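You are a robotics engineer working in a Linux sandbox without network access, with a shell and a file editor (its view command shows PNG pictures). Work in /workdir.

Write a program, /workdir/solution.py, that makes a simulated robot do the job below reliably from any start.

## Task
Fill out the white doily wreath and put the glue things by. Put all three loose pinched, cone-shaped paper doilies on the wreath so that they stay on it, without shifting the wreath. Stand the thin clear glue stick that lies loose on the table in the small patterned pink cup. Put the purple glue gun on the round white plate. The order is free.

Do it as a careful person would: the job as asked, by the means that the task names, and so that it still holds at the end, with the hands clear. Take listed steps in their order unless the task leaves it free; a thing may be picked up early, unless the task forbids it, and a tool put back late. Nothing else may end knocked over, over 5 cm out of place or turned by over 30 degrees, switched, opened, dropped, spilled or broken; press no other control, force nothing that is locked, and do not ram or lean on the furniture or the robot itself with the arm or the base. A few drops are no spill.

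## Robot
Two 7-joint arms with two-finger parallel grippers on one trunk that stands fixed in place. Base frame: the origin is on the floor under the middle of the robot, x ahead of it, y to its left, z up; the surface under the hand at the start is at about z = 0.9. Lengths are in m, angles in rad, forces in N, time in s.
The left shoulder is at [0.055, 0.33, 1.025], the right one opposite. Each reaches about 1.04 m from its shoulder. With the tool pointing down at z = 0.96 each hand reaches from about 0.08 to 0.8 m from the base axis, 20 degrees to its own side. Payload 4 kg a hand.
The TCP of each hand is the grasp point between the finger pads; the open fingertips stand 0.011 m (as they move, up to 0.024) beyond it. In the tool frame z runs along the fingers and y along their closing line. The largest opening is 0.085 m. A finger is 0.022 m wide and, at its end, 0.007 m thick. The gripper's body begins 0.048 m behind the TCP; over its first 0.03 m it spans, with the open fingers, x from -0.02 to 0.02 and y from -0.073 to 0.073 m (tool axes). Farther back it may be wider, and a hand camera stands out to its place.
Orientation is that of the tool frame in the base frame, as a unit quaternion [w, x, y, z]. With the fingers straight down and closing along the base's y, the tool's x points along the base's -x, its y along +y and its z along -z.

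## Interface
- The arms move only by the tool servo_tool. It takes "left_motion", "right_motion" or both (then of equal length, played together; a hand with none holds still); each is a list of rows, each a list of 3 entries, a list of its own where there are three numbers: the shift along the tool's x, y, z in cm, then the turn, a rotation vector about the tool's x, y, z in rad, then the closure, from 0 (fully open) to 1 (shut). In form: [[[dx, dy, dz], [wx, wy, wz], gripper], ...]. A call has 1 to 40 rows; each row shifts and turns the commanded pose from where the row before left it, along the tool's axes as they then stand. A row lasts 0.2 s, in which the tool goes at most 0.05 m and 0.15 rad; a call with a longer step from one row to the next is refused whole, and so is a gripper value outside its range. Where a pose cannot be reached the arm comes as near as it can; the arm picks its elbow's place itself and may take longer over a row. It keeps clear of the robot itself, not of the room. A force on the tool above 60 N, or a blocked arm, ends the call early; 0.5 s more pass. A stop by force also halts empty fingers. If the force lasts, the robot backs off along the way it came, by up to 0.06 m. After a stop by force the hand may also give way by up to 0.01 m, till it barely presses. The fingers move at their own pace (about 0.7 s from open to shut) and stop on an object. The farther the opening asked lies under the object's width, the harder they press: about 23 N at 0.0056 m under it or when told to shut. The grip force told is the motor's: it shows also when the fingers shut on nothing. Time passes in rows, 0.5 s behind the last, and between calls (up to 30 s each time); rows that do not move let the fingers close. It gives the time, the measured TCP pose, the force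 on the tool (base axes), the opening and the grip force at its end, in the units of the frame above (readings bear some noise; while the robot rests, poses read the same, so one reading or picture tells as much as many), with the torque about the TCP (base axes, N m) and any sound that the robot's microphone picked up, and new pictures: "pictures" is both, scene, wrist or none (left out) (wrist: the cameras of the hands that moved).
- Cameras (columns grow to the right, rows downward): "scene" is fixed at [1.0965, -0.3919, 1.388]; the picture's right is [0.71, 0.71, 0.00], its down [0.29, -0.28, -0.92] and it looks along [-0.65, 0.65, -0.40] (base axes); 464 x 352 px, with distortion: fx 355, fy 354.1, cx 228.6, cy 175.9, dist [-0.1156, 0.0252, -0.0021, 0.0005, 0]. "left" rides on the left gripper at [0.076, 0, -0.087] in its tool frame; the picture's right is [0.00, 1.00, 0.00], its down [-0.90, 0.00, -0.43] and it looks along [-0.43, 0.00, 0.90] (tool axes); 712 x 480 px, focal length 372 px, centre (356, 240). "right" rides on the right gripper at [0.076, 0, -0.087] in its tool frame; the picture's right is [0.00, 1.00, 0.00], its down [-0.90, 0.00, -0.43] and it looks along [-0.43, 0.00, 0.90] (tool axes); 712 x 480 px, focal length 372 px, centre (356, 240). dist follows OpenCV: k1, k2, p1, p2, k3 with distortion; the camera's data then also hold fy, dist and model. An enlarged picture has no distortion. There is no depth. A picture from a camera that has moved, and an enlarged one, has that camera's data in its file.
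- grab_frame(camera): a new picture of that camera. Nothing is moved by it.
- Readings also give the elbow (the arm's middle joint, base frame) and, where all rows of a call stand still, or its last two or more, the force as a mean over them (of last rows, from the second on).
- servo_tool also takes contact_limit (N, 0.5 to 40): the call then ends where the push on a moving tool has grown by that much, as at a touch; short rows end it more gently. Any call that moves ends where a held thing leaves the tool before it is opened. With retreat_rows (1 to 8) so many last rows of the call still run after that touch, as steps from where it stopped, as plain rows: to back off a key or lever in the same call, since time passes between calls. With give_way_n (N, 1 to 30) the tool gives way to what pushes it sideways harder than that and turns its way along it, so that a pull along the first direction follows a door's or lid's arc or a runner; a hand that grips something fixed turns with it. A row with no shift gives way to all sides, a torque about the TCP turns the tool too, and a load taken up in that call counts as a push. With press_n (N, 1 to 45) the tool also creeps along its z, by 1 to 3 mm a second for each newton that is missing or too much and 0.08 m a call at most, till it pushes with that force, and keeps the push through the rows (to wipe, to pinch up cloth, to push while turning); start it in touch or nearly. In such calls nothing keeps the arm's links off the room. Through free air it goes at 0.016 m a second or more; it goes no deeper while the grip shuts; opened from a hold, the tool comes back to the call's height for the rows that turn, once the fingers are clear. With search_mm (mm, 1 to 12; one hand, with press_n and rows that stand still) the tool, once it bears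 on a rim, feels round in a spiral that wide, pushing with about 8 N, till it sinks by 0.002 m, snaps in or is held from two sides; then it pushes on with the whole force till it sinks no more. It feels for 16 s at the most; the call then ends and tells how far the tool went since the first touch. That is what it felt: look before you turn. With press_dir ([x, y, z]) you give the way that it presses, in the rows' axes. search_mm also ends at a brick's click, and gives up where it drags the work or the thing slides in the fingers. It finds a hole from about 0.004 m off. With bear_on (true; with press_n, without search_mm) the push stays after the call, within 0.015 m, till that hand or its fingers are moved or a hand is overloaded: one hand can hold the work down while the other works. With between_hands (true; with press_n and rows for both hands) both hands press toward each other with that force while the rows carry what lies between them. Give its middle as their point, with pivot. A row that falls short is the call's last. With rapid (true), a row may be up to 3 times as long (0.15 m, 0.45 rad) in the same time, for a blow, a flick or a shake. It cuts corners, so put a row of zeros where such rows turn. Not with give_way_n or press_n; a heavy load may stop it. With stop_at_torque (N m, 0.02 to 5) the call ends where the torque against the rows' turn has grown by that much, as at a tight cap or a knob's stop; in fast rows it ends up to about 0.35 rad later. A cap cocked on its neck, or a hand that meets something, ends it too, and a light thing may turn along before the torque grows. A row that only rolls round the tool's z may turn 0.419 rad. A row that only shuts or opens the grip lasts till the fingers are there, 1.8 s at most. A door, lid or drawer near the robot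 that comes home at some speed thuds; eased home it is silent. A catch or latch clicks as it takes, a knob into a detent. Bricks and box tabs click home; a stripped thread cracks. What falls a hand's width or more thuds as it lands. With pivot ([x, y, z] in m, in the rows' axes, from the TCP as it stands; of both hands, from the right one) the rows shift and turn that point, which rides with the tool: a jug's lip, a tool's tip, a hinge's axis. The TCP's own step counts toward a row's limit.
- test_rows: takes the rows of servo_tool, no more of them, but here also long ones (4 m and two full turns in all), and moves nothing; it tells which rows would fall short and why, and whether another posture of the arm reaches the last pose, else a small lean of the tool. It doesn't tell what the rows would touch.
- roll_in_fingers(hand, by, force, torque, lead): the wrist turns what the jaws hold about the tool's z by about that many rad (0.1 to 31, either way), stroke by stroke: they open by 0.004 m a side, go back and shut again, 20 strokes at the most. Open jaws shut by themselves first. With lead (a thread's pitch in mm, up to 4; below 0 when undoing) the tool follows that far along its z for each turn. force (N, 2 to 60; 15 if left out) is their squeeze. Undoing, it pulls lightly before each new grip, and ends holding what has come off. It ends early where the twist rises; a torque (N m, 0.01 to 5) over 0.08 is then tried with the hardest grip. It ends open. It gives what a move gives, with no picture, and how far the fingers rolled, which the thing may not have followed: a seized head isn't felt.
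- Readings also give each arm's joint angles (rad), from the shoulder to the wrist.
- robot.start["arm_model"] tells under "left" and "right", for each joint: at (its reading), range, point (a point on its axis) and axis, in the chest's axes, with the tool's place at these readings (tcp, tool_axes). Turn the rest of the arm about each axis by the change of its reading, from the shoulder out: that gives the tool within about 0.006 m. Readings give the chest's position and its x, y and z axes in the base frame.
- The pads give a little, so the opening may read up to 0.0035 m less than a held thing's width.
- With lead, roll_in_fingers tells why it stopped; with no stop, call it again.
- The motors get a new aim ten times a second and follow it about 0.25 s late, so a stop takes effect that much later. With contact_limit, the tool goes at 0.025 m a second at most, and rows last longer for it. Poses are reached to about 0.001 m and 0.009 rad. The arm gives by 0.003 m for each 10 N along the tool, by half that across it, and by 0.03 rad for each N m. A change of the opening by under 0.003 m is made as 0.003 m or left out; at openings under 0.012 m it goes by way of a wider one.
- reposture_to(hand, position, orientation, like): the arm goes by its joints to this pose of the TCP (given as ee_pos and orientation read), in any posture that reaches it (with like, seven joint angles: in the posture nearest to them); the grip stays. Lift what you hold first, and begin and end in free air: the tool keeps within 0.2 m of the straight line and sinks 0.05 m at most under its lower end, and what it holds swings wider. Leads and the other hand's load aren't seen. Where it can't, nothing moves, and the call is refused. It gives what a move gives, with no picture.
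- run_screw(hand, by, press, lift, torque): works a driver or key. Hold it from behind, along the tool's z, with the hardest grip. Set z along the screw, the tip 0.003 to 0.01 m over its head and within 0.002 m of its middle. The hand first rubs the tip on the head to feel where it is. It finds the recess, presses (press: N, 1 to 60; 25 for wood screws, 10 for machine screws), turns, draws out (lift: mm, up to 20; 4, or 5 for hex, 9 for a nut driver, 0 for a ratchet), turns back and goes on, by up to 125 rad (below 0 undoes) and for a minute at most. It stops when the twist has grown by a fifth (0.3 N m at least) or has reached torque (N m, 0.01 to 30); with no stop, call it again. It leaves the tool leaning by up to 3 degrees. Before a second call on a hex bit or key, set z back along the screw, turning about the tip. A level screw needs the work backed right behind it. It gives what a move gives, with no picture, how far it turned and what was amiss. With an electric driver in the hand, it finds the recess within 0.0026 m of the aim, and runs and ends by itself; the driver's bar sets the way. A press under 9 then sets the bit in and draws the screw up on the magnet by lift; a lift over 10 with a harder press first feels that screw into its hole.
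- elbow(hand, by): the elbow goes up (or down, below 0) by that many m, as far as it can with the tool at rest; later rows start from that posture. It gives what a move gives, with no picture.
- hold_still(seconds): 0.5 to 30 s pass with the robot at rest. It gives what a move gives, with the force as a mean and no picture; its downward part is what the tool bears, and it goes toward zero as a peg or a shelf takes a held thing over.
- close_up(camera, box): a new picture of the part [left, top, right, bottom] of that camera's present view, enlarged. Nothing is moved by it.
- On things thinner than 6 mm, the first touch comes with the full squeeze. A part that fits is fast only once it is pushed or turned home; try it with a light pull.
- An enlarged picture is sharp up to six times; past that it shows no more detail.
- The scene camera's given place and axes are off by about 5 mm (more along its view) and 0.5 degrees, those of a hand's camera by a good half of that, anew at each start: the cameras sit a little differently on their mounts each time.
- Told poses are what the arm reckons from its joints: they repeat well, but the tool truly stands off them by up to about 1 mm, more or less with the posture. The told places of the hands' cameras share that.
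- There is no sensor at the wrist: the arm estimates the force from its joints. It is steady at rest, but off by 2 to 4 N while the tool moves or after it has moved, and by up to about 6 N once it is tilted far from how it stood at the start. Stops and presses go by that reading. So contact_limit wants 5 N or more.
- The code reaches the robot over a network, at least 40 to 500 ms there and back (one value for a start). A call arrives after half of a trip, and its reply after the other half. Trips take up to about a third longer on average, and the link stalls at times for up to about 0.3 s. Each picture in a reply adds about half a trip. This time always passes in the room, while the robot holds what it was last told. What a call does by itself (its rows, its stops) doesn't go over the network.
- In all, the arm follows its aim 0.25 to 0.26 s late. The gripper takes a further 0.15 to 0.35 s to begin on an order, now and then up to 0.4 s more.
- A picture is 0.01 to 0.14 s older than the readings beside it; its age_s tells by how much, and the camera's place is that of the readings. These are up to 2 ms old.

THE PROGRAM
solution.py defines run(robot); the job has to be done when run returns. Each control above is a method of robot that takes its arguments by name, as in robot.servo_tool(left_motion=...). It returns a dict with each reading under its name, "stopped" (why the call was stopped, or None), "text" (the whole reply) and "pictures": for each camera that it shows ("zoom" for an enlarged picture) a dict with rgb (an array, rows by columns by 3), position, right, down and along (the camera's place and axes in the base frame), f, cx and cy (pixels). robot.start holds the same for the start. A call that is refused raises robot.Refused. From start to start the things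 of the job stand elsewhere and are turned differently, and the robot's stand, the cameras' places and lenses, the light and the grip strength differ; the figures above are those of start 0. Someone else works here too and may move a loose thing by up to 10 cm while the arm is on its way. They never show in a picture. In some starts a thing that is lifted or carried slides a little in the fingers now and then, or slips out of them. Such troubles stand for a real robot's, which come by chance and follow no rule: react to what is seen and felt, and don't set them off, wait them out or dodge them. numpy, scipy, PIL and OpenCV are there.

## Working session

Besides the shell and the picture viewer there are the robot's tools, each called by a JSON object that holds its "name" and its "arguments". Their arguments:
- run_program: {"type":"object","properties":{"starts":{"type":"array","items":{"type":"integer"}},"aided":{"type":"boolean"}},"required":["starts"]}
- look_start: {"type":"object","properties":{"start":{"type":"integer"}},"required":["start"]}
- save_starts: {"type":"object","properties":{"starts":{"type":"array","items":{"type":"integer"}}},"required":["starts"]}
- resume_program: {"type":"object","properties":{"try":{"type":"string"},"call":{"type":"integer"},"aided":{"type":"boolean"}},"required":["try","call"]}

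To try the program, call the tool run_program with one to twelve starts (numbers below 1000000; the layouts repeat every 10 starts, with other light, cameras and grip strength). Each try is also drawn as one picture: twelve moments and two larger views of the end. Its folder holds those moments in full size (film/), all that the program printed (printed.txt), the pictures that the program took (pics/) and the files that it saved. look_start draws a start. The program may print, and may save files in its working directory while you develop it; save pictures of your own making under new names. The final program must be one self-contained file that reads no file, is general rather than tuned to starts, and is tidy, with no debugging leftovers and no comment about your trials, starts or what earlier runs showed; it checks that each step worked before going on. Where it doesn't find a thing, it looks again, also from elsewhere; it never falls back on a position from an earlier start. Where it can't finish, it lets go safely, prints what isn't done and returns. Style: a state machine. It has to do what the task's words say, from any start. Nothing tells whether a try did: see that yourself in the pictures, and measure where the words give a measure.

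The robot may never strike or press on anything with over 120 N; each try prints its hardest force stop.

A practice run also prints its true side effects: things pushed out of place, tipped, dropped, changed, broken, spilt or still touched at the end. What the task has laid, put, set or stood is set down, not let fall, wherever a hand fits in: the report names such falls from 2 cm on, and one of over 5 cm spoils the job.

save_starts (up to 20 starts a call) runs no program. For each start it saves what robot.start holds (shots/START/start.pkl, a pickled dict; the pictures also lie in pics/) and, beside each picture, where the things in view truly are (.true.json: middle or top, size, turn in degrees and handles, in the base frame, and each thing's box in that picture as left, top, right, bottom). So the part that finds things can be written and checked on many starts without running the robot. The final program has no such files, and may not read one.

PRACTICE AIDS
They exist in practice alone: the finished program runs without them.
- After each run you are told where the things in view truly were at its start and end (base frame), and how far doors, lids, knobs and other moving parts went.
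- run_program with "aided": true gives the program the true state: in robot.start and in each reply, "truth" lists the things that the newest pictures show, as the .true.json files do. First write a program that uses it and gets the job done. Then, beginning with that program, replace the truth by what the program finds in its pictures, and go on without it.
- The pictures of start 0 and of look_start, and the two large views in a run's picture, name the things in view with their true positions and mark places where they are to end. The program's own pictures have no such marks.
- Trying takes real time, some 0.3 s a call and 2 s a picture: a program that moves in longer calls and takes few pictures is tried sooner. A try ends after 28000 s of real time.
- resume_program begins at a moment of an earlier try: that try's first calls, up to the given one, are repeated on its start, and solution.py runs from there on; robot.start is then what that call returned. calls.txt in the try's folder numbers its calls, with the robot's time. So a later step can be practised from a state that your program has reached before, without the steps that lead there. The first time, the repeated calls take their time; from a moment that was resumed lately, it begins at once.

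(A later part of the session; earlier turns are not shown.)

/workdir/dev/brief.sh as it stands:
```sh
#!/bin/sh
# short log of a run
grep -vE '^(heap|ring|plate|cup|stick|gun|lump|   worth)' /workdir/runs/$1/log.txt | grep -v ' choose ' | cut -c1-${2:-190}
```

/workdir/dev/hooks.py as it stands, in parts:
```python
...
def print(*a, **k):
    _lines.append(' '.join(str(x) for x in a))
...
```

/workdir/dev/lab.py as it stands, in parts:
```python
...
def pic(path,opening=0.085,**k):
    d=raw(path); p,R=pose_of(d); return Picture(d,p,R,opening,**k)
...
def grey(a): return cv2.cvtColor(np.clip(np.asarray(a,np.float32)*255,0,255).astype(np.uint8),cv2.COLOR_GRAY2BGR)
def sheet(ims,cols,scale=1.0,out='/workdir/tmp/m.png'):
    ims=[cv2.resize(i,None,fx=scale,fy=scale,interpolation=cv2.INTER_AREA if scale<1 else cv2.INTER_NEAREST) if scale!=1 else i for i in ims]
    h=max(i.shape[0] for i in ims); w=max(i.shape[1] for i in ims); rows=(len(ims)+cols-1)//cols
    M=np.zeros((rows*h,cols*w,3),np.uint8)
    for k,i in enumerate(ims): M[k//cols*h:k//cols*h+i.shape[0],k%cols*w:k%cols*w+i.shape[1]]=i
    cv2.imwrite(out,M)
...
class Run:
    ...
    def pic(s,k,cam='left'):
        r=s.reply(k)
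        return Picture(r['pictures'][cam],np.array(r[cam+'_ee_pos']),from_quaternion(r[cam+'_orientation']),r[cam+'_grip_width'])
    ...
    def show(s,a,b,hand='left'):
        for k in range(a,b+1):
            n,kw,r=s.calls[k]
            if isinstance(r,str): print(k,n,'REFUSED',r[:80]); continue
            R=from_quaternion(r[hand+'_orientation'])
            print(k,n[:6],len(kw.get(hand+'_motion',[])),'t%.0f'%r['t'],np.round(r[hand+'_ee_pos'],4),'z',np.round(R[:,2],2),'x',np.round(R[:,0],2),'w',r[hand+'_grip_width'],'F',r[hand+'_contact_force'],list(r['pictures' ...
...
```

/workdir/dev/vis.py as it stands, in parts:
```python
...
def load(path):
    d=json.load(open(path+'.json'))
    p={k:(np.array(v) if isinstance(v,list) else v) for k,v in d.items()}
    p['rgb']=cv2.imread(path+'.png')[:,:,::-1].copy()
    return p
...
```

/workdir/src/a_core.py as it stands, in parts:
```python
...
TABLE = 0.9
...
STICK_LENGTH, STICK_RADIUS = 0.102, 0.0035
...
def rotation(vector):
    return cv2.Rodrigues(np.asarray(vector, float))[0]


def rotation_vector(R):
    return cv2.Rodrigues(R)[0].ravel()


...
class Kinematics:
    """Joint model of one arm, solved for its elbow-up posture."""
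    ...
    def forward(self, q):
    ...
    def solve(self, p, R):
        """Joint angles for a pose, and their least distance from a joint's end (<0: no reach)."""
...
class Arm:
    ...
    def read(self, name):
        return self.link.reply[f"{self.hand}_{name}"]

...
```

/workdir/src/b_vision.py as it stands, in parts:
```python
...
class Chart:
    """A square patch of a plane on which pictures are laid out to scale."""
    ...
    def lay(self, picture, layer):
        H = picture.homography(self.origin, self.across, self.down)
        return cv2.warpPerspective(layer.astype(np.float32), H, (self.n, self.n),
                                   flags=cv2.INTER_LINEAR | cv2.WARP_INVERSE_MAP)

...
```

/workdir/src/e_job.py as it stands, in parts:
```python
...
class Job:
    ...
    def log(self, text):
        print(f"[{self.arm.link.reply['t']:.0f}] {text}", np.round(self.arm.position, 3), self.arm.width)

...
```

```bash
cd /workdir && cat > tmp/w1.py <<'E'
exec(open('dev/lab.py').read())
r=Run('012_start8'); r.show(26,48)
for k in range(30,42):
    x=r.calls[k][2]
    print(k,x['left_joint angles'],x['left_elbow'],x.get('stopped'))
print(r.calls[35][2]['text'][:900])
E
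python3 tmp/w1.py; sh dev/brief.sh 012_start8 | head -30
```

```text
26 servo_ 1 t56 [0.2709 0.1382 0.9264] z [-0. -0. -1.] x [ 0.58  0.82 -0.  ] w 0.03 F [-1.1, 0.9, -0.6] []  
27 servo_ 3 t57 [0.2707 0.138  0.9654] z [ 0. -0. -1.] x [ 0.58  0.82 -0.  ] w 0.03 F [-0.6, 0.4, 0.7] []  
28 servo_ 19 t63 [0.2576 0.0474 1.1157] z [ 0.13 -0.22 -0.97] x [ 0.5  -0.83  0.25] w 0.085 F [-0.7, 0.7, 1.0] ['left']  
29 servo_ 3 t64 [0.2219 0.0677 1.1165] z [ 0.14 -0.22 -0.97] x [ 0.5  -0.83  0.26] w 0.085 F [-0.6, -0.2, -0.7] ['left']  
30 servo_ 2 t65 [0.2227 0.027  1.1164] z [ 0.14 -0.22 -0.97] x [ 0.5  -0.83  0.26] w 0.085 F [-0.5, 1.6, -3.1] ['left']  
31 servo_ 8 t68 [0.2595 0.1712 1.0962] z [ 0.19 -0.17 -0.97] x [ 0.71 -0.65  0.26] w 0.085 F [0.4, 2.3, -1.1] ['left']  
32 servo_ 2 t70 [0.2244 0.19   1.0957] z [ 0.19 -0.17 -0.97] x [ 0.71 -0.65  0.26] w 0.085 F [0.6, -0.8, 0.9] ['left']  
33 servo_ 2 t70 [0.2248 0.1498 1.0971] z [ 0.19 -0.17 -0.97] x [ 0.71 -0.65  0.25] w 0.085 F [0.2, 1.2, 0.6] ['left']  
34 servo_ 21 t77 [0.2992 0.1763 0.9642] z [-0.41 -0.58 -0.71] x [-0.41 -0.57  0.71] w 0.0296 F [-0.4, -2.4, -1.7] ['left']  
35 servo_ 6 t79 [0.2993 0.1764 0.9574] z [-0.4  -0.57 -0.72] x [-0.43 -0.58  0.7 ] w 0.0296 F [-0.7, -0.9, -2.1] [] stopped in row 4 (left hand): the arm wa 
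36 servo_ 15 t81 [0.3017 0.1756 0.9524] z [-0.39 -0.56 -0.73] x [-0.44 -0.58  0.68] w 0.0296 F [1.3, -1.3, -2.0] [] stopped in row 5 (left hand): the arm wa 
37 servo_ 14 t84 [0.3    0.1755 0.9268] z [-0.39 -0.56 -0.73] x [-0.44 -0.58  0.68] w 0.0296 F [0.7, -1.8, -2.4] [] stopped in row 12 (left hand): the arm w 
38 servo_ 2 t85 [0.3012 0.1748 0.9306] z [-0.4  -0.57 -0.72] x [-0.43 -0.58  0.69] w 0.0296 F [-0.3, -1.4, -2.0] ['left']  
39 servo_ 1 t86 [0.3005 0.1752 0.9315] z [-0.4  -0.57 -0.72] x [-0.43 -0.58  0.69] w 0.0 F [-0.9, -1.9, -0.8] [] stopped in row 1 (left hand): the arm wa 
40 servo_ 1 t87 [0.3011 0.1752 0.931 ] z [-0.4  -0.57 -0.72] x [-0.43 -0.58  0.69] w 0.03 F [-0.6, -0.9, -2.6] []  
41 servo_ 9 t90 [0.3168 0.1976 1.1007] z [-0.4  -0.57 -0.72] x [-0.43 -0.58  0.69] w 0.03 F [0.8, -1.0, -4.0] []  
42 servo_ 15 t93 [0.2339 0.1975 1.2357] z [ 0.21 -0.16 -0.96] x [ 0.77 -0.58  0.26] w 0.03 F [-0.4, -0.6, -1.7] []  
43 repost 0 t101 [0.234  0.1977 1.2365] z [ 0.2  -0.15 -0.97] x [ 0.77 -0.59  0.26] w 0.03 F [-1.3, 1.6, -0.7] []  
44 servo_ 10 t104 [0.2562 0.0482 1.1163] z [ 0.14 -0.22 -0.96] x [ 0.5  -0.82  0.26] w 0.0846 F [-0.6, 1.0, -1.7] ['left']  
45 servo_ 2 t105 [0.2213 0.0691 1.1165] z [ 0.14 -0.22 -0.97] x [ 0.5  -0.83  0.26] w 0.0846 F [1.9, -1.1, -0.6] ['left']  
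46 servo_ 2 t106 [0.2219 0.0283 1.1166] z [ 0.13 -0.22 -0.97] x [ 0.5  -0.83  0.26] w 0.0846 F [-1.5, -0.9, -0.3] ['left']  
47 servo_ 8 t110 [0.2514 0.177  1.0962] z [ 0.2  -0.18 -0.96] x [ 0.71 -0.65  0.26] w 0.0846 F [1.3, -0.8, -1.5] ['left']  
48 servo_ 2 t111 [0.2186 0.1968 1.0965] z [ 0.19 -0.18 -0.97] x [ 0.72 -0.65  0.26] w 0.0846 F [0.4, -0.3, -1.9] ['left']  
30 [-0.286, 0.515, -2.032, 1.751, 0.637, 1.44, -0.756] [0.25, 0.4012, 1.3941] None
31 [-0.773, 0.716, -2.402, 1.972, 0.674, 1.569, -0.937] [0.2442, 0.532, 1.345] None
32 [-0.845, 0.721, -2.543, 2.03, 0.607, 1.588, -1.002] [0.2299, 0.5472, 1.3431] None
33 [-0.768, 0.627, -2.435, 1.984, 0.609, 1.513, -0.993] [0.2239, 0.5109, 1.3679] None
34 [-0.572, 1.752, -2.374, 2.011, 0.871, 1.714, 0.503] [0.4001, 0.5678, 0.9529] None
35 [-0.572, 1.754, -2.361, 2.021, 0.885, 1.714, 0.515] [0.3989, 0.568, 0.953] stopped in row 4 (left hand): the arm was blocked (upper arm on something outside); the commanded pose is now the measured one
36 [-0.627, 1.698, -2.264, 2.023, 0.871, 1.639, 0.6] [0.3889, 0.588, 0.9761] stopped in row 5 (left hand): the arm was blocked (upper arm on something outside); the commanded pose is now the measured one
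37 [-0.642, 1.744, -2.22, 2.058, 0.915, 1.627, 0.614] [0.3831, 0.591, 0.957] stopped in row 12 (left hand): the arm was blocked (upper arm on something outside); the commanded pose is now the measured one
38 [-0.646, 1.745, -2.22, 2.046, 0.904, 1.623, 0.62] [0.382, 0.5931, 0.957] None
39 [-0.646, 1.744, -2.224, 2.047, 0.902, 1.621, 0.614] [0.382, 0.5931, 0.957] stopped in row 1 (left hand): the arm was blocked (upper arm on something outside); the commanded pose is now the measured one
40 [-0.646, 1.744, -2.222, 2.047, 0.904, 1.623, 0.616] [0.382, 0.5931, 0.957] None
41 [-0.627, 1.405, -2.405, 1.707, 0.621, 1.759, 0.607] [0.3861, 0.5858, 1.099] None
t: 78.8
left_ee_pos: [0.2993, 0.1764, 0.9574]
left_orientation: [-0.331, -0.42, 0.826, -0.177]
left_contact_force: [-0.7, -0.9, -2.1]
left_moment: [-0.1, 0.02, -0.13]
left_grip_width: 0.0296
left_gripper_force: 0.1
left_joint angles: [-0.572, 1.754, -2.361, 2.021, 0.885, 1.714, 0.515]
left_elbow: [0.3989, 0.568, 0.953]
right_ee_pos: [0.36, -0.4195, 1.2206]
right_orientation: [-0.055, 0.943, 0.252, 0.21]
right_contact_force: [-0.8, -0.5, 0.9]
right_moment: [0.26, -0.28, -0.06]
right_grip_width: 0.085
right_gripper_force: 0.0
right_joint angles: [-0.618, -0.161, 0.063, 1.538, -0.398, 1.593, 1.161]
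right_elbow: [0.003, -0.296, 1.44]
left joints allow a turn about the tool's z of: [2.793, -5.411]
the left upper arm leant on something, up to 67 N
chest position: [-0.0002, 0.0002, 1.0249]
chest axes: [[1.0, 0.0002, 0.0001], [-0.0002, 1.0, -0.0002], [-0.0001, 0.0002, 1.0]]
hardest press of base
[0] #0 survey [0.376 0.265 1.184] 0.085
mount [ 0.003 -0.001 -0.002] [ 5.5  2.4 -0.6  4.3]
[26] #11 look_at_stick [0.222 0.178 1.237] 0.085
   bar in cup 0.07445334
   bar in cup 0.024926519
   bar in cup 0.085309744
[37] #17 turn_stick [0.201 0.142 1.096] 0.085
   still 1.0
   call 20 stopped: stopped in row 6 (left hand): the force on the tool changed by as much as was asked; the commanded pose now li
   still 1.0
[57] #27 look_at_stick [0.271 0.138 0.965] 0.03
   bar in cup 0.080521695
   bar in cup 0.024860948
   bar in cup 0.07748201
[70] #33 lift_stick [0.225 0.15  1.097] 0.085
   still 1.0
   call 35 stopped: stopped in row 4 (left hand): the arm was blocked (upper arm on something outside); the commanded pose is now 
   call 36 stopped: stopped in row 5 (left hand): the arm was blocked (upper arm on something outside); the commanded pose is now 
   call 37 stopped: stopped in row 12 (left hand): the arm was blocked (upper arm on something outside); the commanded pose is now
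   still 1.0
   call 39 stopped: stopped in row 1 (left hand): the arm was blocked (upper arm on something outside); the commanded pose is now 
lift_stick: the fingers shut to 0.0000 m
[86] #39 recover [0.3   0.175 0.932] 0.0
[101] #43 look_at_stick [0.234 0.198 1.236] 0.03
   bar in cup 0.06968104
   bar in cup 0.027222704
   bar in cup 0.07351515
[112] #49 lift_stick [0.217 0.157 1.096] 0.0846
   still 1.0
   call 52 stopped: stopped in row 6 (left hand): the force on the tool changed by as much as was asked; the commanded pose now li
```

```bash
cd /workdir && cat > tmp/w2.py <<'E'
import pickle,glob,numpy as np
np.set_printoptions(precision=2,suppress=True,linewidth=200)
for d in sorted(glob.glob('runs/0[01]*_*')):
    try: c=pickle.load(open(d+'/calls.pkl','rb'))
    except Exception: continue
    rs=[(k,r) for k,(n,kw,r) in enumerate(c) if isinstance(r,dict) and 'left_elbow' in r]
    e=np.array([r['left_elbow'] for k,r in rs]); q=np.array([r['left_joint angles'] for k,r in rs]); er=np.array([r['right_elbow'] for k,r in rs])
    i=e[:,2].argmin()
    print(d[5:],'min elbow z %.2f at'%e[i,2],rs[i][0],e[i],'q3 range',q[3:,2].min(),q[3:,2].max(),'right min z %.2f'%er[:,2].min(), 'leant' if any('leant' in r.get('text','') for k,r in rs) else '')
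E
python3 tmp/w2.py; python3 - <<'E'
import pickle,numpy as np
c=pickle.load(open('/workdir/runs/012_start8/calls.pkl','rb'))
for k in range(0,36):
    r=c[k][2]
    if isinstance(r,dict) and 'left_elbow' in r: print(k,c[k][0][:6],len(c[k][1].get('left_motion',[])),r['left_ee_pos'],r['left_joint angles'],r['left_elbow'])
print(c[0][2]['arm_model']['left']['range'])
E
```

```text
0 start 0 [0.3763, 0.2647, 1.1837] [2.164, -0.508, 1.213, 1.417, 0.499, 1.876, 2.307] [0.18, 0.4901, 1.3948]
1 repost 0 [0.3763, 0.2646, 1.1837] [2.164, -0.508, 1.213, 1.417, 0.499, 1.876, 2.307] [0.18, 0.4901, 1.3948]
2 repost 0 [0.5435, 0.1984, 1.2626] [0.293, 0.178, 0.038, 1.054, -0.007, 1.477, 0.005] [0.133, 0.3141, 1.4391]
3 servo_ 4 [0.5672, 0.1988, 1.2623] [0.274, 0.232, 0.044, 0.99, -0.024, 1.482, 0.024] [0.1552, 0.309, 1.4339]
4 servo_ 2 [0.5318, 0.2184, 1.2635] [0.251, 0.131, 0.045, 1.112, -0.031, 1.459, 0.051] [0.114, 0.3221, 1.4419]
5 servo_ 2 [0.5322, 0.1782, 1.2621] [0.335, 0.166, 0.009, 1.072, 0.028, 1.471, -0.059] [0.1269, 0.3121, 1.44]
6 servo_ 5 [0.5671, 0.1984, 1.2631] [0.271, 0.237, 0.031, 0.974, -0.014, 1.496, 0.019] [0.1572, 0.309, 1.4341]
7 servo_ 2 [0.5317, 0.2189, 1.263] [0.241, 0.133, 0.033, 1.11, -0.03, 1.463, 0.051] [0.116, 0.322, 1.442]
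8 servo_ 2 [0.5325, 0.1783, 1.2623] [0.325, 0.166, -0.002, 1.07, 0.028, 1.473, -0.061] [0.1279, 0.313, 1.4399]
9 servo_ 12 [0.2567, 0.1974, 1.2362] [0.379, -0.33, -0.091, 1.532, -0.075, 1.681, 0.162] [-0.0651, 0.3849, 1.4229]
10 servo_ 2 [0.2224, 0.2178, 1.2362] [0.382, -0.419, -0.066, 1.576, -0.082, 1.726, 0.188] [-0.0971, 0.3989, 1.4089]
11 servo_ 2 [0.2223, 0.178, 1.2369] [0.368, -0.37, -0.192, 1.543, -0.094, 1.703, 0.073] [-0.081, 0.39, 1.4169]
12 servo_ 9 [0.2562, 0.0479, 1.1165] [0.482, -0.119, -0.391, 1.766, -0.089, 1.225, 0.169] [0.0158, 0.3589, 1.4419]
13 servo_ 2 [0.2215, 0.0686, 1.1161] [0.487, -0.222, -0.384, 1.84, -0.127, 1.246, 0.176] [-0.021, 0.3802, 1.435]
14 servo_ 2 [0.2217, 0.0281, 1.1159] [0.508, -0.12, -0.494, 1.761, -0.066, 1.23, 0.033] [0.0162, 0.3609, 1.442]
15 servo_ 8 [0.2353, 0.162, 1.0963] [0.407, -0.37, -0.169, 2.004, -0.143, 1.255, 0.291] [-0.079, 0.3961, 1.4169]
16 servo_ 2 [0.2006, 0.1813, 1.0958] [0.417, -0.48, -0.161, 2.054, -0.148, 1.309, 0.297] [-0.1159, 0.4141, 1.398]
17 servo_ 2 [0.2009, 0.1417, 1.0964] [0.401, -0.412, -0.297, 2.011, -0.162, 1.269, 0.182] [-0.094, 0.402, 1.4099]
18 servo_ 24 [0.2439, 0.1229, 0.9641] [-0.215, 0.136, -1.148, 2.091, 0.152, 1.002, -2.752] [0.1079, 0.35, 1.442]
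19 servo_ 6 [0.2437, 0.1227, 0.9358] [-0.127, 0.208, -1.096, 2.152, 0.229, 0.906, -2.847] [0.1392, 0.3491, 1.438]
20 servo_ 8 [0.2434, 0.1223, 0.9236] [-0.049, 0.225, -1.025, 2.176, 0.25, 0.862, -2.871] [0.1481, 0.3428, 1.436]
21 servo_ 2 [0.2435, 0.1221, 0.9244] [-0.04, 0.22, -1.023, 2.176, 0.253, 0.866, -2.882] [0.1459, 0.3421, 1.437]
22 servo_ 1 [0.2435, 0.1221, 0.9243] [-0.04, 0.22, -1.023, 2.176, 0.253, 0.866, -2.882] [0.1459, 0.3421, 1.437]
23 servo_ 12 [0.2709, 0.1383, 0.9268] [-0.274, 0.332, -1.232, 2.147, 0.393, 0.92, -2.14] [0.1839, 0.375, 1.4249]
24 servo_ 1 [0.271, 0.1382, 0.9264] [-0.271, 0.332, -1.23, 2.149, 0.393, 0.916, -2.142] [0.184, 0.374, 1.4251]
25 servo_ 1 [0.2709, 0.1382, 0.9264] [-0.271, 0.332, -1.23, 2.149, 0.393, 0.916, -2.142] [0.184, 0.374, 1.4251]
26 servo_ 1 [0.2709, 0.1382, 0.9264] [-0.271, 0.332, -1.23, 2.149, 0.393, 0.916, -2.142] [0.184, 0.374, 1.4251]
27 servo_ 3 [0.2707, 0.138, 0.9654] [-0.415, 0.246, -1.337, 2.068, 0.278, 1.031, -2.014] [0.1441, 0.3781, 1.4338]
28 servo_ 19 [0.2576, 0.0474, 1.1157] [-0.344, 0.593, -2.058, 1.747, 0.688, 1.485, -0.702] [0.2721, 0.422, 1.3772]
29 servo_ 3 [0.2219, 0.0677, 1.1165] [-0.44, 0.574, -2.203, 1.824, 0.641, 1.484, -0.775] [0.256, 0.4391, 1.381]
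30 servo_ 2 [0.2227, 0.027, 1.1164] [-0.286, 0.515, -2.032, 1.751, 0.637, 1.44, -0.756] [0.25, 0.4012, 1.3941]
31 servo_ 8 [0.2595, 0.1712, 1.0962] [-0.773, 0.716, -2.402, 1.972, 0.674, 1.569, -0.937] [0.2442, 0.532, 1.345]
32 servo_ 2 [0.2244, 0.19, 1.0957] [-0.845, 0.721, -2.543, 2.03, 0.607, 1.588, -1.002] [0.2299, 0.5472, 1.3431]
33 servo_ 2 [0.2248, 0.1498, 1.0971] [-0.768, 0.627, -2.435, 1.984, 0.609, 1.513, -0.993] [0.2239, 0.5109, 1.3679]
34 servo_ 21 [0.2992, 0.1763, 0.9642] [-0.572, 1.752, -2.374, 2.011, 0.871, 1.714, 0.503] [0.4001, 0.5678, 0.9529]
35 servo_ 6 [0.2993, 0.1764, 0.9574] [-0.572, 1.754, -2.361, 2.021, 0.885, 1.714, 0.515] [0.3989, 0.568, 0.953]
[[-3.05433, 3.05433], [-2.19911, 2.19911], [-3.05433, 3.05433], [0.03491, 2.53073], [-3.05433, 3.05433], [-2.04204, 2.04204], [-3.05433, 3.05433]]Traceback (most recent call last):
  File "/workdir/tmp/w2.py", line 9, in <module>
    print(d[5:],'min elbow z %.2f at'%e[i,2],rs[i][0],e[i],'q3 range',q[3:,2].min(),q[3:,2].max(),'right min z %.2f'%er[:,2].min(), 'leant' if any('leant' in r.get('text','') for k,r in rs) else '')
                                                                      ~~~~~~~~~~~^^
    return umr_minimum(a, axis, None, out, keepdims, initial, where)
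ValueError: zero-size array to reduction operation minimum which has no identity
```

```bash
cd /workdir && sed -i 's/    e=np.array/    if len(rs)<5: continue\n    e=np.array/' tmp/w2.py && python3 tmp/w2.py
```

```text
008_start0 min elbow z 1.25 at 258 [0.31 0.07 1.25] q3 range -2.634 0.421 right min z 1.41 
009_start0 min elbow z 1.25 at 214 [0.41 0.26 1.25] q3 range -1.166 0.888 right min z 1.41 
009_start2 min elbow z 1.29 at 245 [0.37 0.44 1.29] q3 range -1.051 0.696 right min z 1.39 
009_start7 min elbow z 1.32 at 61 [0.31 0.17 1.32] q3 range -1.581 0.675 right min z 1.40 
010_start0 min elbow z 1.32 at 92 [0.33 0.19 1.32] q3 range -1.531 1.019 right min z 1.41 
010_start2 min elbow z 1.31 at 99 [0.37 0.3  1.31] q3 range -0.988 0.372 right min z 1.39 
010_start4 min elbow z 1.26 at 148 [0.11 0.67 1.26] q3 range -2.953 -0.023 right min z 1.36 
010_start5 min elbow z 1.35 at 33 [0.29 0.47 1.35] q3 range -0.881 0.787 right min z 1.36 
010_start6 min elbow z 1.23 at 111 [0.33 0.08 1.23] q3 range -2.063 0.031 right min z 1.41 
010_start9 min elbow z 1.39 at 22 [-0.12  0.43  1.39] q3 range -0.272 0.098 right min z 1.37 
011_start1 min elbow z 1.19 at 34 [0.29 0.65 1.19] q3 range -2.756 0.593 right min z 1.42 
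011_start12 min elbow z 1.27 at 100 [0.38 0.23 1.27] q3 range -0.99 0.445 right min z 1.41 
011_start16 min elbow z 1.24 at 60 [0.29 0.05 1.24] q3 range -3.053 0.304 right min z 1.44 
011_start3 min elbow z 1.30 at 72 [0.23 0.06 1.3 ] q3 range -1.276 0.838 right min z 1.39 
011_start5 min elbow z 1.28 at 106 [0.31 0.1  1.28] q3 range -1.019 0.492 right min z 1.36 
011_start7 min elbow z 1.28 at 93 [0.39 0.26 1.28] q3 range -1.34 0.586 right min z 1.40 
011_start8 min elbow z 0.97 at 33 [0.4  0.57 0.97] q3 range -2.84 0.054 right min z 1.41 
011_start9 min elbow z 1.30 at 97 [0.37 0.3  1.3 ] q3 range -0.468 0.489 right min z 1.37 
012_start10 min elbow z 1.30 at 96 [0.36 0.24 1.3 ] q3 range -0.716 0.501 right min z 1.40 
012_start11 min elbow z 1.18 at 38 [0.3  0.64 1.18] q3 range -2.873 1.218 right min z 1.39 
012_start13 min elbow z 0.99 at 36 [0.36 0.62 0.99] q3 range -2.681 0.55 right min z 1.40 
012_start14 min elbow z 1.36 at 16 [-0.17  0.45  1.36] q3 range -1.162 0.188 right min z 1.40 
012_start8 min elbow z 0.95 at 34 [0.4  0.57 0.95] q3 range -2.628 2.292 right min z 1.41 leant
012_start9 min elbow z 1.29 at 80 [0.36 0.21 1.29] q3 range -2.787 0.154 right min z 1.37 
```

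```bash
cd /workdir && cat > tmp/w3.py <<'E'
exec(open('dev/lab.py').read())
# does a least-motion model predict the servo's posture?
def follow(m,q,rows,W):
    q=q.copy(); p,R,_,_=m.forward(q); low=9
    for sh,tu,_ in rows:
        for _ in range(2):
            p=p+R@np.array(sh)/200; R=R@rotation(np.array(tu)/2)
            for _ in range(3):
                p1,R1,ax,pts=m.forward(q); e=np.r_[p-p1,rotation_vector(R@R1.T)]
                Jm=np.vstack([np.cross(ax,p1-pts).T,ax.T])*W
                q=q+W*(Jm.T@np.linalg.solve(Jm@Jm.T+1e-5*np.eye(6),e))
    return q,m.forward(q)[3][3]
for run in ['012_start8','012_start13','012_start11']:
    r=Run(run); m=Kinematics(r.calls[0][2],'left')
    for k in range(3,len(r.calls)):
        n,kw,x=r.calls[k]
        if n=='servo_tool' and len(kw.get('left_motion',[]))>13 and 'contact_limit' not in kw and k<110:
            q0=np.array(r.calls[k-1][2]['left_joint angles']); q,e=follow(m,q0,kw['left_motion'],np.ones(7))
            print(run[4:],k,'q0',np.round(q0[:3],2),'real',np.round(x['left_joint angles'],2),x['left_elbow'][2],'model',np.round(q[:3],2),round(e[2],2))
E
python3 tmp/w3.py
```

```text
start8 18 q0 [ 0.4  -0.41 -0.3 ] real [-0.22  0.14 -1.15  2.09  0.15  1.   -2.75] 1.442 model [-0.22  0.13 -1.14] 1.44
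start8 28 q0 [-0.42  0.25 -1.34] real [-0.34  0.59 -2.06  1.75  0.69  1.48 -0.7 ] 1.3772 model [-0.37  0.58 -2.07] 1.38
start8 34 q0 [-0.77  0.63 -2.44] real [-0.57  1.75 -2.37  2.01  0.87  1.71  0.5 ] 0.9529 model [-0.54  1.77 -2.41] 0.94
start8 42 q0 [-0.63  1.4  -2.4 ] real [-1.23  0.5  -2.63  1.55  0.44  1.81 -0.64] 1.3952 model [-1.21  0.49 -2.62] 1.4
start8 50 q0 [ 0.62 -0.39 -0.14] real [ 0.21  0.38  0.38  2.05 -0.65  1.44  2.71] 1.415 model [0.21 0.38 0.37] 1.42
start8 56 q0 [0.19 0.39 0.36] real [ 0.71  0.06  0.39  1.72 -0.79  1.57 -1.27] 1.445 model [0.79 0.08 0.5 ] 1.44
start8 67 q0 [0.64 0.12 0.49] real [ 1.   -0.11  0.05  1.77 -0.01  1.23  0.09] 1.443 model [ 1.04 -0.12  0.09] 1.44
start8 70 q0 [ 1.09 -0.12  0.  ] real [ 0.7  -0.17  0.51  1.23  0.2   1.45 -0.15] 1.44 model [ 0.7  -0.19  0.51] 1.44
start8 73 q0 [ 0.68 -0.24  0.36] real [ 0.59  0.6   0.37  0.96 -0.25  1.36  0.17] 1.3709 model [0.6  0.58 0.36] 1.37
start8 83 q0 [0.59 0.73 0.48] real [ 0.07  0.57  0.78  1.02 -0.54  1.46 -0.99] 1.376 model [0.07 0.56 0.78] 1.38
start8 87 q0 [0.03 0.58 0.76] real [ 0.56 -0.15  0.43  1.22  0.14  1.45 -0.12] 1.441 model [ 0.56 -0.17  0.42] 1.44
start8 90 q0 [ 0.59 -0.22  0.31] real [ 0.64  0.65  0.18  0.84 -0.14  1.4   0.11] 1.3599 model [0.65 0.63 0.18] 1.36
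start8 100 q0 [0.97 0.79 0.29] real [0.38 0.2  0.41 1.66 0.22 0.85 0.95] 1.4371 model [0.38 0.19 0.41] 1.44
start8 107 q0 [ 0.47 -0.22  0.24] real [ 0.43  0.71  0.14  0.83 -0.13  1.18  0.08] 1.344 model [0.44 0.71 0.17] 1.34
start13 18 q0 [ 0.34 -0.51 -0.23] real [-0.86 -0.2  -1.33  2.17 -0.22  1.04 -2.09] 1.436 model [-0.86 -0.23 -1.31] 1.43
start13 23 q0 [-1.19 -0.23 -1.63] real [-1.54 -0.11 -1.91  2.25 -0.14  0.86 -0.98] 1.4421 model [-1.56 -0.1  -1.95] 1.44
start13 28 q0 [-1.37  0.05 -1.91] real [-1.    0.46 -2.35  1.87  0.44  1.38 -0.49] 1.404 model [-0.96  0.48 -2.36] 1.4
start13 34 q0 [-1.33  0.58 -2.66] real [-0.71  1.61 -2.12  1.83  0.68  1.77  1.01] 1.0148 model [-0.67  1.64 -2.17] 1.0
start13 40 q0 [-0.72  1.61 -2.09] real [-1.14  0.33 -1.61  1.75 -0.45  1.46 -1.38] 1.4248 model [-1.09  0.34 -1.57] 1.42
start13 51 q0 [-1.09  0.4  -1.44] real [-0.99  0.46 -2.35  1.88  0.45  1.37 -0.5 ] 1.4029 model [-1.    0.46 -2.36] 1.4
start13 54 q0 [-0.98  0.41 -2.42] real [-1.34  0.47 -2.22  1.2   0.86  1.7  -0.6 ] 1.403 model [-1.35  0.48 -2.25] 1.4
start13 57 q0 [-1.44  0.45 -2.35] real [-0.14  0.83 -1.34  1.01  0.95  1.55 -0.47] 1.314 model [-0.15  0.83 -1.34] 1.31
start13 67 q0 [-0.13  0.9  -1.21] real [-0.76  0.91 -1.25  0.64  0.74  1.74 -0.8 ] 1.2889 model [-0.78  0.9  -1.25] 1.29
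start13 71 q0 [-0.71  0.89 -1.2 ] real [-1.53  0.36 -2.14  1.19  0.66  1.57 -0.46] 1.421 model [-1.61  0.34 -2.16] 1.42
start13 74 q0 [-1.64  0.37 -2.33] real [ 0.08  0.77 -1.12  0.96  0.78  1.48 -0.37] 1.3309 model [ 0.08  0.77 -1.12] 1.33
start13 84 q0 [ 0.42  0.84 -0.91] real [-1.29  0.4  -1.45  1.73  0.81  1.03  0.66] 1.415 model [-1.29  0.38 -1.43] 1.42
start13 88 q0 [-1.52  0.32 -1.67] real [-1.95  0.21 -2.18  1.2   0.33  1.46 -0.22] 1.4379 model [-1.97  0.2  -2.18] 1.44
start13 91 q0 [-2.04  0.28 -2.43] real [-2.56 -0.74 -2.34  0.9  -0.67  1.25  0.37] 1.3311 model [-2.55 -0.74 -2.35] 1.33
start13 97 q0 [-2.46 -0.73 -2.32] real [-2.5  -0.87 -2.03  1.09 -1.15  1.21 -2.27] 1.2901 model [-2.49 -0.87 -2.03] 1.29
start13 101 q0 [-2.55 -0.92 -2.04] real [-3.06 -0.72 -2.1   0.94 -1.05  2.05 -1.03] 1.3389 model [-3.11 -0.7  -2.23] 1.34
start13 102 q0 [-3.06 -0.72 -2.1 ] real [-2.5  -1.   -1.9   1.02 -1.32  1.27 -2.28] 1.246 model [-2.51 -1.   -1.92] 1.25
start13 106 q0 [-2.54 -0.89 -1.83] real [-1.34  0.47 -2.64  1.54  0.39  1.79 -0.55] 1.4009 model [-0.51 -0.47 -0.38] 1.4
start11 12 q0 [ 0.33 -0.37 -0.2 ] real [ 0.65  0.04 -0.36  1.63 -0.2   1.31  0.94] 1.4452 model [ 0.66  0.03 -0.37] 1.45
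start11 18 q0 [ 0.42 -0.5  -0.31] real [-0.89 -0.62 -1.2   2.16 -0.61  1.3  -1.78] 1.364 model [-0.9  -0.64 -1.19] 1.36
start11 28 q0 [-0.92 -0.39 -1.39] real [-1.14 -0.13 -1.96  1.61 -0.35  1.38  1.14] 1.442 model [-1.07 -0.11 -1.91] 1.44
start11 34 q0 [-1.4   0.45 -2.71] real [-0.9   1.17 -1.77  2.14  0.44  1.08  1.11] 1.1941 model [-0.9   1.16 -1.77] 1.2
start11 40 q0 [-0.9   1.18 -1.75] real [-0.1   0.3  -1.06  1.57 -0.52  1.39 -1.54] 1.428 model [-0.08  0.33 -1.05] 1.42
start11 50 q0 [-0.18  0.37 -1.04] real [-0.13  0.48 -1.72  1.61  0.38  1.36  0.35] 1.402 model [-0.14  0.48 -1.73] 1.4
start11 53 q0 [-0.03  0.42 -1.66] real [-1.49  0.47 -2.42  1.28  0.79  1.72 -0.62] 1.4019 model [-1.54  0.49 -2.47] 1.4
start11 56 q0 [-1.56  0.46 -2.56] real [-0.09  0.72 -1.22  1.13  0.78  1.45 -0.44] 1.3441 model [-0.1   0.73 -1.24] 1.34
start11 62 q0 [-0.02  0.71 -1.21] real [-0.02  0.7  -0.95  1.23  0.57  1.21 -1.64] 1.3501 model [-0.03  0.7  -0.95] 1.35
start11 66 q0 [ 0.01  0.73 -0.95] real [-0.87  0.73 -1.09  0.96  0.45  1.57 -0.76] 1.3421 model [-0.87  0.73 -1.11] 1.34
start11 73 q0 [-1.96  0.38 -2.62] real [-2.21 -0.6  -2.38  1.05 -0.51  1.39  0.38] 1.37 model [-2.2  -0.59 -2.39] 1.37
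start11 83 q0 [-1.89 -0.81 -2.27] real [-2.16 -0.16 -2.05  1.74  0.11  0.86  1.07] 1.439 model [-2.15 -0.16 -2.05] 1.44
start11 90 q0 [-2.14  0.35 -2.67] real [-2.69 -0.94 -2.5   0.31 -0.59  1.7   0.16] 1.2709 model [-2.68 -0.92 -2.51] 1.28
start11 96 q0 [-2.61 -0.92 -2.42] real [-2.84 -0.87 -2.44  0.99 -1.32  1.49 -1.46] 1.2928 model [-2.87 -0.84 -2.54] 1.3
start11 101 q0 [-2.85 -0.84 -2.41] real [-2.06  0.39 -2.87  1.55  0.14  1.7  -0.11] 1.415 model [-2.04  0.41 -2.84] 1.41
start11 106 q0 [ 0.38 -0.31  0.13] real [ 0.4   0.87  0.06  0.41 -0.06  1.6   0.05] 1.2948 model [0.4  0.86 0.08] 1.3
```

```bash
cd /workdir && cat > tmp/w4.py <<'E'
exec(open('dev/lab.py').read())
for run in ['012_start8','012_start13']:
    r=Run(run); L=open(r.dir+'/log.txt').read().splitlines()
    for i,l in enumerate(L):
        if 'fell short' in l:
            k=int(re.search(r'#(\d+)',L[i+1])[1]); print(run,[x[:200] for x in L[i-7:i+2] if not x.startswith(('lump','ring','cup','plate','stick'))]); r.show(k-4,k+2)
            for j in range(k-3,k+1): print(r.calls[j][2]['left_joint angles'],r.calls[j][2]['left_elbow'])
            print([t for t in r.calls[k][2]['text'].splitlines() if not t.startswith(('left_','right_','chest'))])
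E
python3 tmp/w4.py
```

```text
012_start8 ['   plan [0.606 0.363 0.9  ] [0.622 0.345 0.999] [ 0.73  -0.636 -0.25 ] [-0.006  0.36  -0.933] 0.042 score -0.8 az -140 lift 0.053 turn 0 across 0.004', '[319] #129 pick_doily [0.583 0.342 1.156] 0.085', '   still 1.0', '   still 1.0', '[330] #133 lay_doily [0.623 0.345 1.06 ] 0.0016', '   still 1.0', '   call 135 stopped: stopped in row 15 (left hand): the force on the tool changed by as much as was asked; the commanded pose now l', 'lay_doily: the hand fell short of its pose', '[341] #138 recover [0.545 0.207 1.098] 0.0335']
134 servo_ 13 t334 [0.5245 0.2425 1.0935] z [-0.01  0.35 -0.94] x [0.69 0.68 0.25] w 0.0016 F [-2.7, 0.2, -2.6] ['left']  
135 servo_ 17 t337 [0.5408 0.2276 1.0619] z [-0.01  0.36 -0.93] x [0.69 0.68 0.26] w 0.0016 F [-2.1, -1.4, 0.7] [] stopped in row 15 (left hand): the force 
136 servo_ 4 t339 [0.5452 0.2242 1.0531] z [-0.    0.36 -0.93] x [0.68 0.68 0.27] w 0.0016 F [-1.3, -0.5, 1.7] []  
137 servo_ 1 t340 [0.5452 0.2242 1.053 ] z [-0.    0.36 -0.93] x [0.68 0.68 0.27] w 0.0335 F [-1.3, -0.6, 1.7] []  
138 servo_ 5 t341 [0.5452 0.2074 1.0978] z [ 0.    0.36 -0.93] x [0.68 0.69 0.27] w 0.0335 F [-2.7, 0.9, -0.5] []  
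139 servo_ 3 t342 [0.5445 0.2068 1.1011] z [ 0.    0.36 -0.93] x [0.68 0.69 0.26] w 0.0335 F [-2.7, -0.5, 0.2] []  
140 servo_ 13 t345 [0.2339 0.1995 1.2365] z [ 0.21 -0.16 -0.96] x [ 0.77 -0.59  0.26] w 0.0335 F [-1.3, 0.3, -2.0] []  
[3.056, -0.672, 2.197, 1.169, 0.794, 1.794, -1.546] [0.318, 0.3372, 1.357]
[3.06, -0.696, 2.178, 1.175, 0.822, 1.791, -1.58] [0.3259, 0.336, 1.3509]
[3.06, -0.696, 2.178, 1.175, 0.82, 1.791, -1.58] [0.3259, 0.336, 1.3509]
[3.063, -0.805, 1.852, 1.016, 1.038, 2.051, -1.644] [0.3591, 0.3401, 1.3209]
['t: 341.3', 'left hand out of reach, approached as far as the arm can: row 4 (row 4: joint 1, 6 at its end (1 is at the shoulder); short by 0.008 m and 0.0 rad)', "left joints allow a turn about the tool's z of: [4.712, -1.396]", 'hardest press of base, trunk or arm so far: 69 N', 'stops so far: 4']
012_start13 ['   worth [0.47 0.49 0.53 0.54 0.61 0.66 0.7  0.76 0.81 0.85 0.86 0.86 0.86 0.86 0.86 0.86 0.79 0.74 0.69 0.67 0.68 0.72 0.76 0.72 0.64 0.59 0.6  0.63 0.53 0.4  0.23 0.21 0.24 0.3  0.37 0.4 ] [22]', '   plan [0.759 0.102 0.9  ] [0.774 0.113 0.968] [ 0.5    0.866 -0.   ] [ 0.433 -0.25  -0.866] 0.042 score -1.8 az -140 lift 0.088 turn -60 across 0.004', '[258] #96 pick_doily [0.707 0.074 1.075] 0.0852', '   still 0.9993734335839599', '   still 1.0', '[275] #100 lay_doily [0.773 0.114 1.027] 0.0017', 'lay_doily: the hand fell short of its pose', '[280] #101 recover [0.58  0.339 1.121] 0.0017']
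97 servo_ 27 t269 [0.7498 0.1271 1.0151] z [ 0.43 -0.25 -0.87] x [-0.75  0.43 -0.5 ] w 0.0425 F [-0.7, -1.3, -1.5] ['left']  
98 servo_ 6 t271 [0.7739 0.1128 0.9673] z [ 0.43 -0.25 -0.87] x [-0.75  0.43 -0.5 ] w 0.0425 F [-0.9, 0.9, 0.2] ['left']  
99 servo_ 1 t273 [0.7738 0.1127 0.9677] z [ 0.43 -0.25 -0.87] x [-0.75  0.43 -0.5 ] w 0.0017 F [-0.8, 0.9, 0.3] []  
100 servo_ 5 t275 [0.7733 0.1137 1.0273] z [ 0.44 -0.25 -0.87] x [-0.75  0.43 -0.5 ] w 0.0017 F [-1.8, -0.2, -1.9] []  
101 servo_ 24 t280 [0.5804 0.3388 1.1214] z [ 0.01 -0.49 -0.87] x [-0.02  0.87 -0.49] w 0.0017 F [1.4, -1.1, -0.9] ['left']  
102 servo_ 20 t284 [0.7744 0.1122 0.9892] z [ 0.43 -0.25 -0.87] x [-0.75  0.43 -0.5 ] w 0.0017 F [-0.8, -0.6, -0.7] []  
103 servo_ 8 t287 [0.7744 0.1126 0.9678] z [ 0.44 -0.24 -0.87] x [-0.75  0.43 -0.5 ] w 0.0017 F [0.0, -0.3, -0.3] []  
[-2.525, -0.96, -2.08, 1.058, -1.19, 1.143, -2.272] [0.335, 0.1169, 1.2611]
[-2.525, -0.96, -2.08, 1.058, -1.19, 1.143, -2.272] [0.335, 0.1172, 1.2619]
[-2.546, -0.915, -2.037, 0.941, -1.15, 1.257, -2.361] [0.3311, 0.1292, 1.277]
[-3.06, -0.716, -2.098, 0.939, -1.052, 2.049, -1.03] [0.3381, 0.2919, 1.3389]
['t: 279.6', 'left hand out of reach, approached as far as the arm can: row 21 (row 21: joint 1, 6 at its end (1 is at the shoulder); short by 0.007 m and 0.035 rad)', "left joints allow a turn about the tool's z of: [4.014, -1.92]"]
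```

```bash
cd /workdir && rm -f tmp/m.png && cat > tmp/w5.py <<'E'
exec(open('/workdir/dev/lab.py').read())
r=Run('012_start14'); ims=[]
for k in (25,28,31,34):
    p=r.pic(k); tr=[x for x in r.calls[k][2]['truth'] if x['name']=='glue stick']
    print(k,tr)
    ch=Chart(np.array([0.28,0.16,TABLE+STICK_RADIUS]),0.12,0.0006)
    im=np.dstack([ch.lay(p,p.rgb[:,:,c]) for c in (2,1,0)]).astype(np.uint8)
    ims+=[im,grey(ch.lay(p,p.paleness*p.valid))]
sheet(ims,4,0.9)
E
python3 tmp/w5.py
```

```text
25 [{'name': 'glue stick', 'centre': [0.277, 0.148, 0.904], 'size': [0.102, 0.007, 0.007], 'yaw': 100.0, 'tilt': 111, 'foot_top_z': [0.899, 0.908]}]
28 [{'name': 'glue stick', 'centre': [0.277, 0.148, 0.904], 'size': [0.102, 0.007, 0.007], 'yaw': 100.0, 'tilt': 111, 'foot_top_z': [0.899, 0.908]}]
31 [{'name': 'glue stick', 'centre': [0.277, 0.148, 0.904], 'size': [0.102, 0.007, 0.007], 'yaw': 100.0, 'tilt': 111, 'foot_top_z': [0.899, 0.908]}]
34 [{'name': 'glue stick', 'centre': [0.277, 0.148, 0.904], 'size': [0.102, 0.007, 0.007], 'yaw': 100.0, 'tilt': 111, 'foot_top_z': [0.899, 0.908]}]
```

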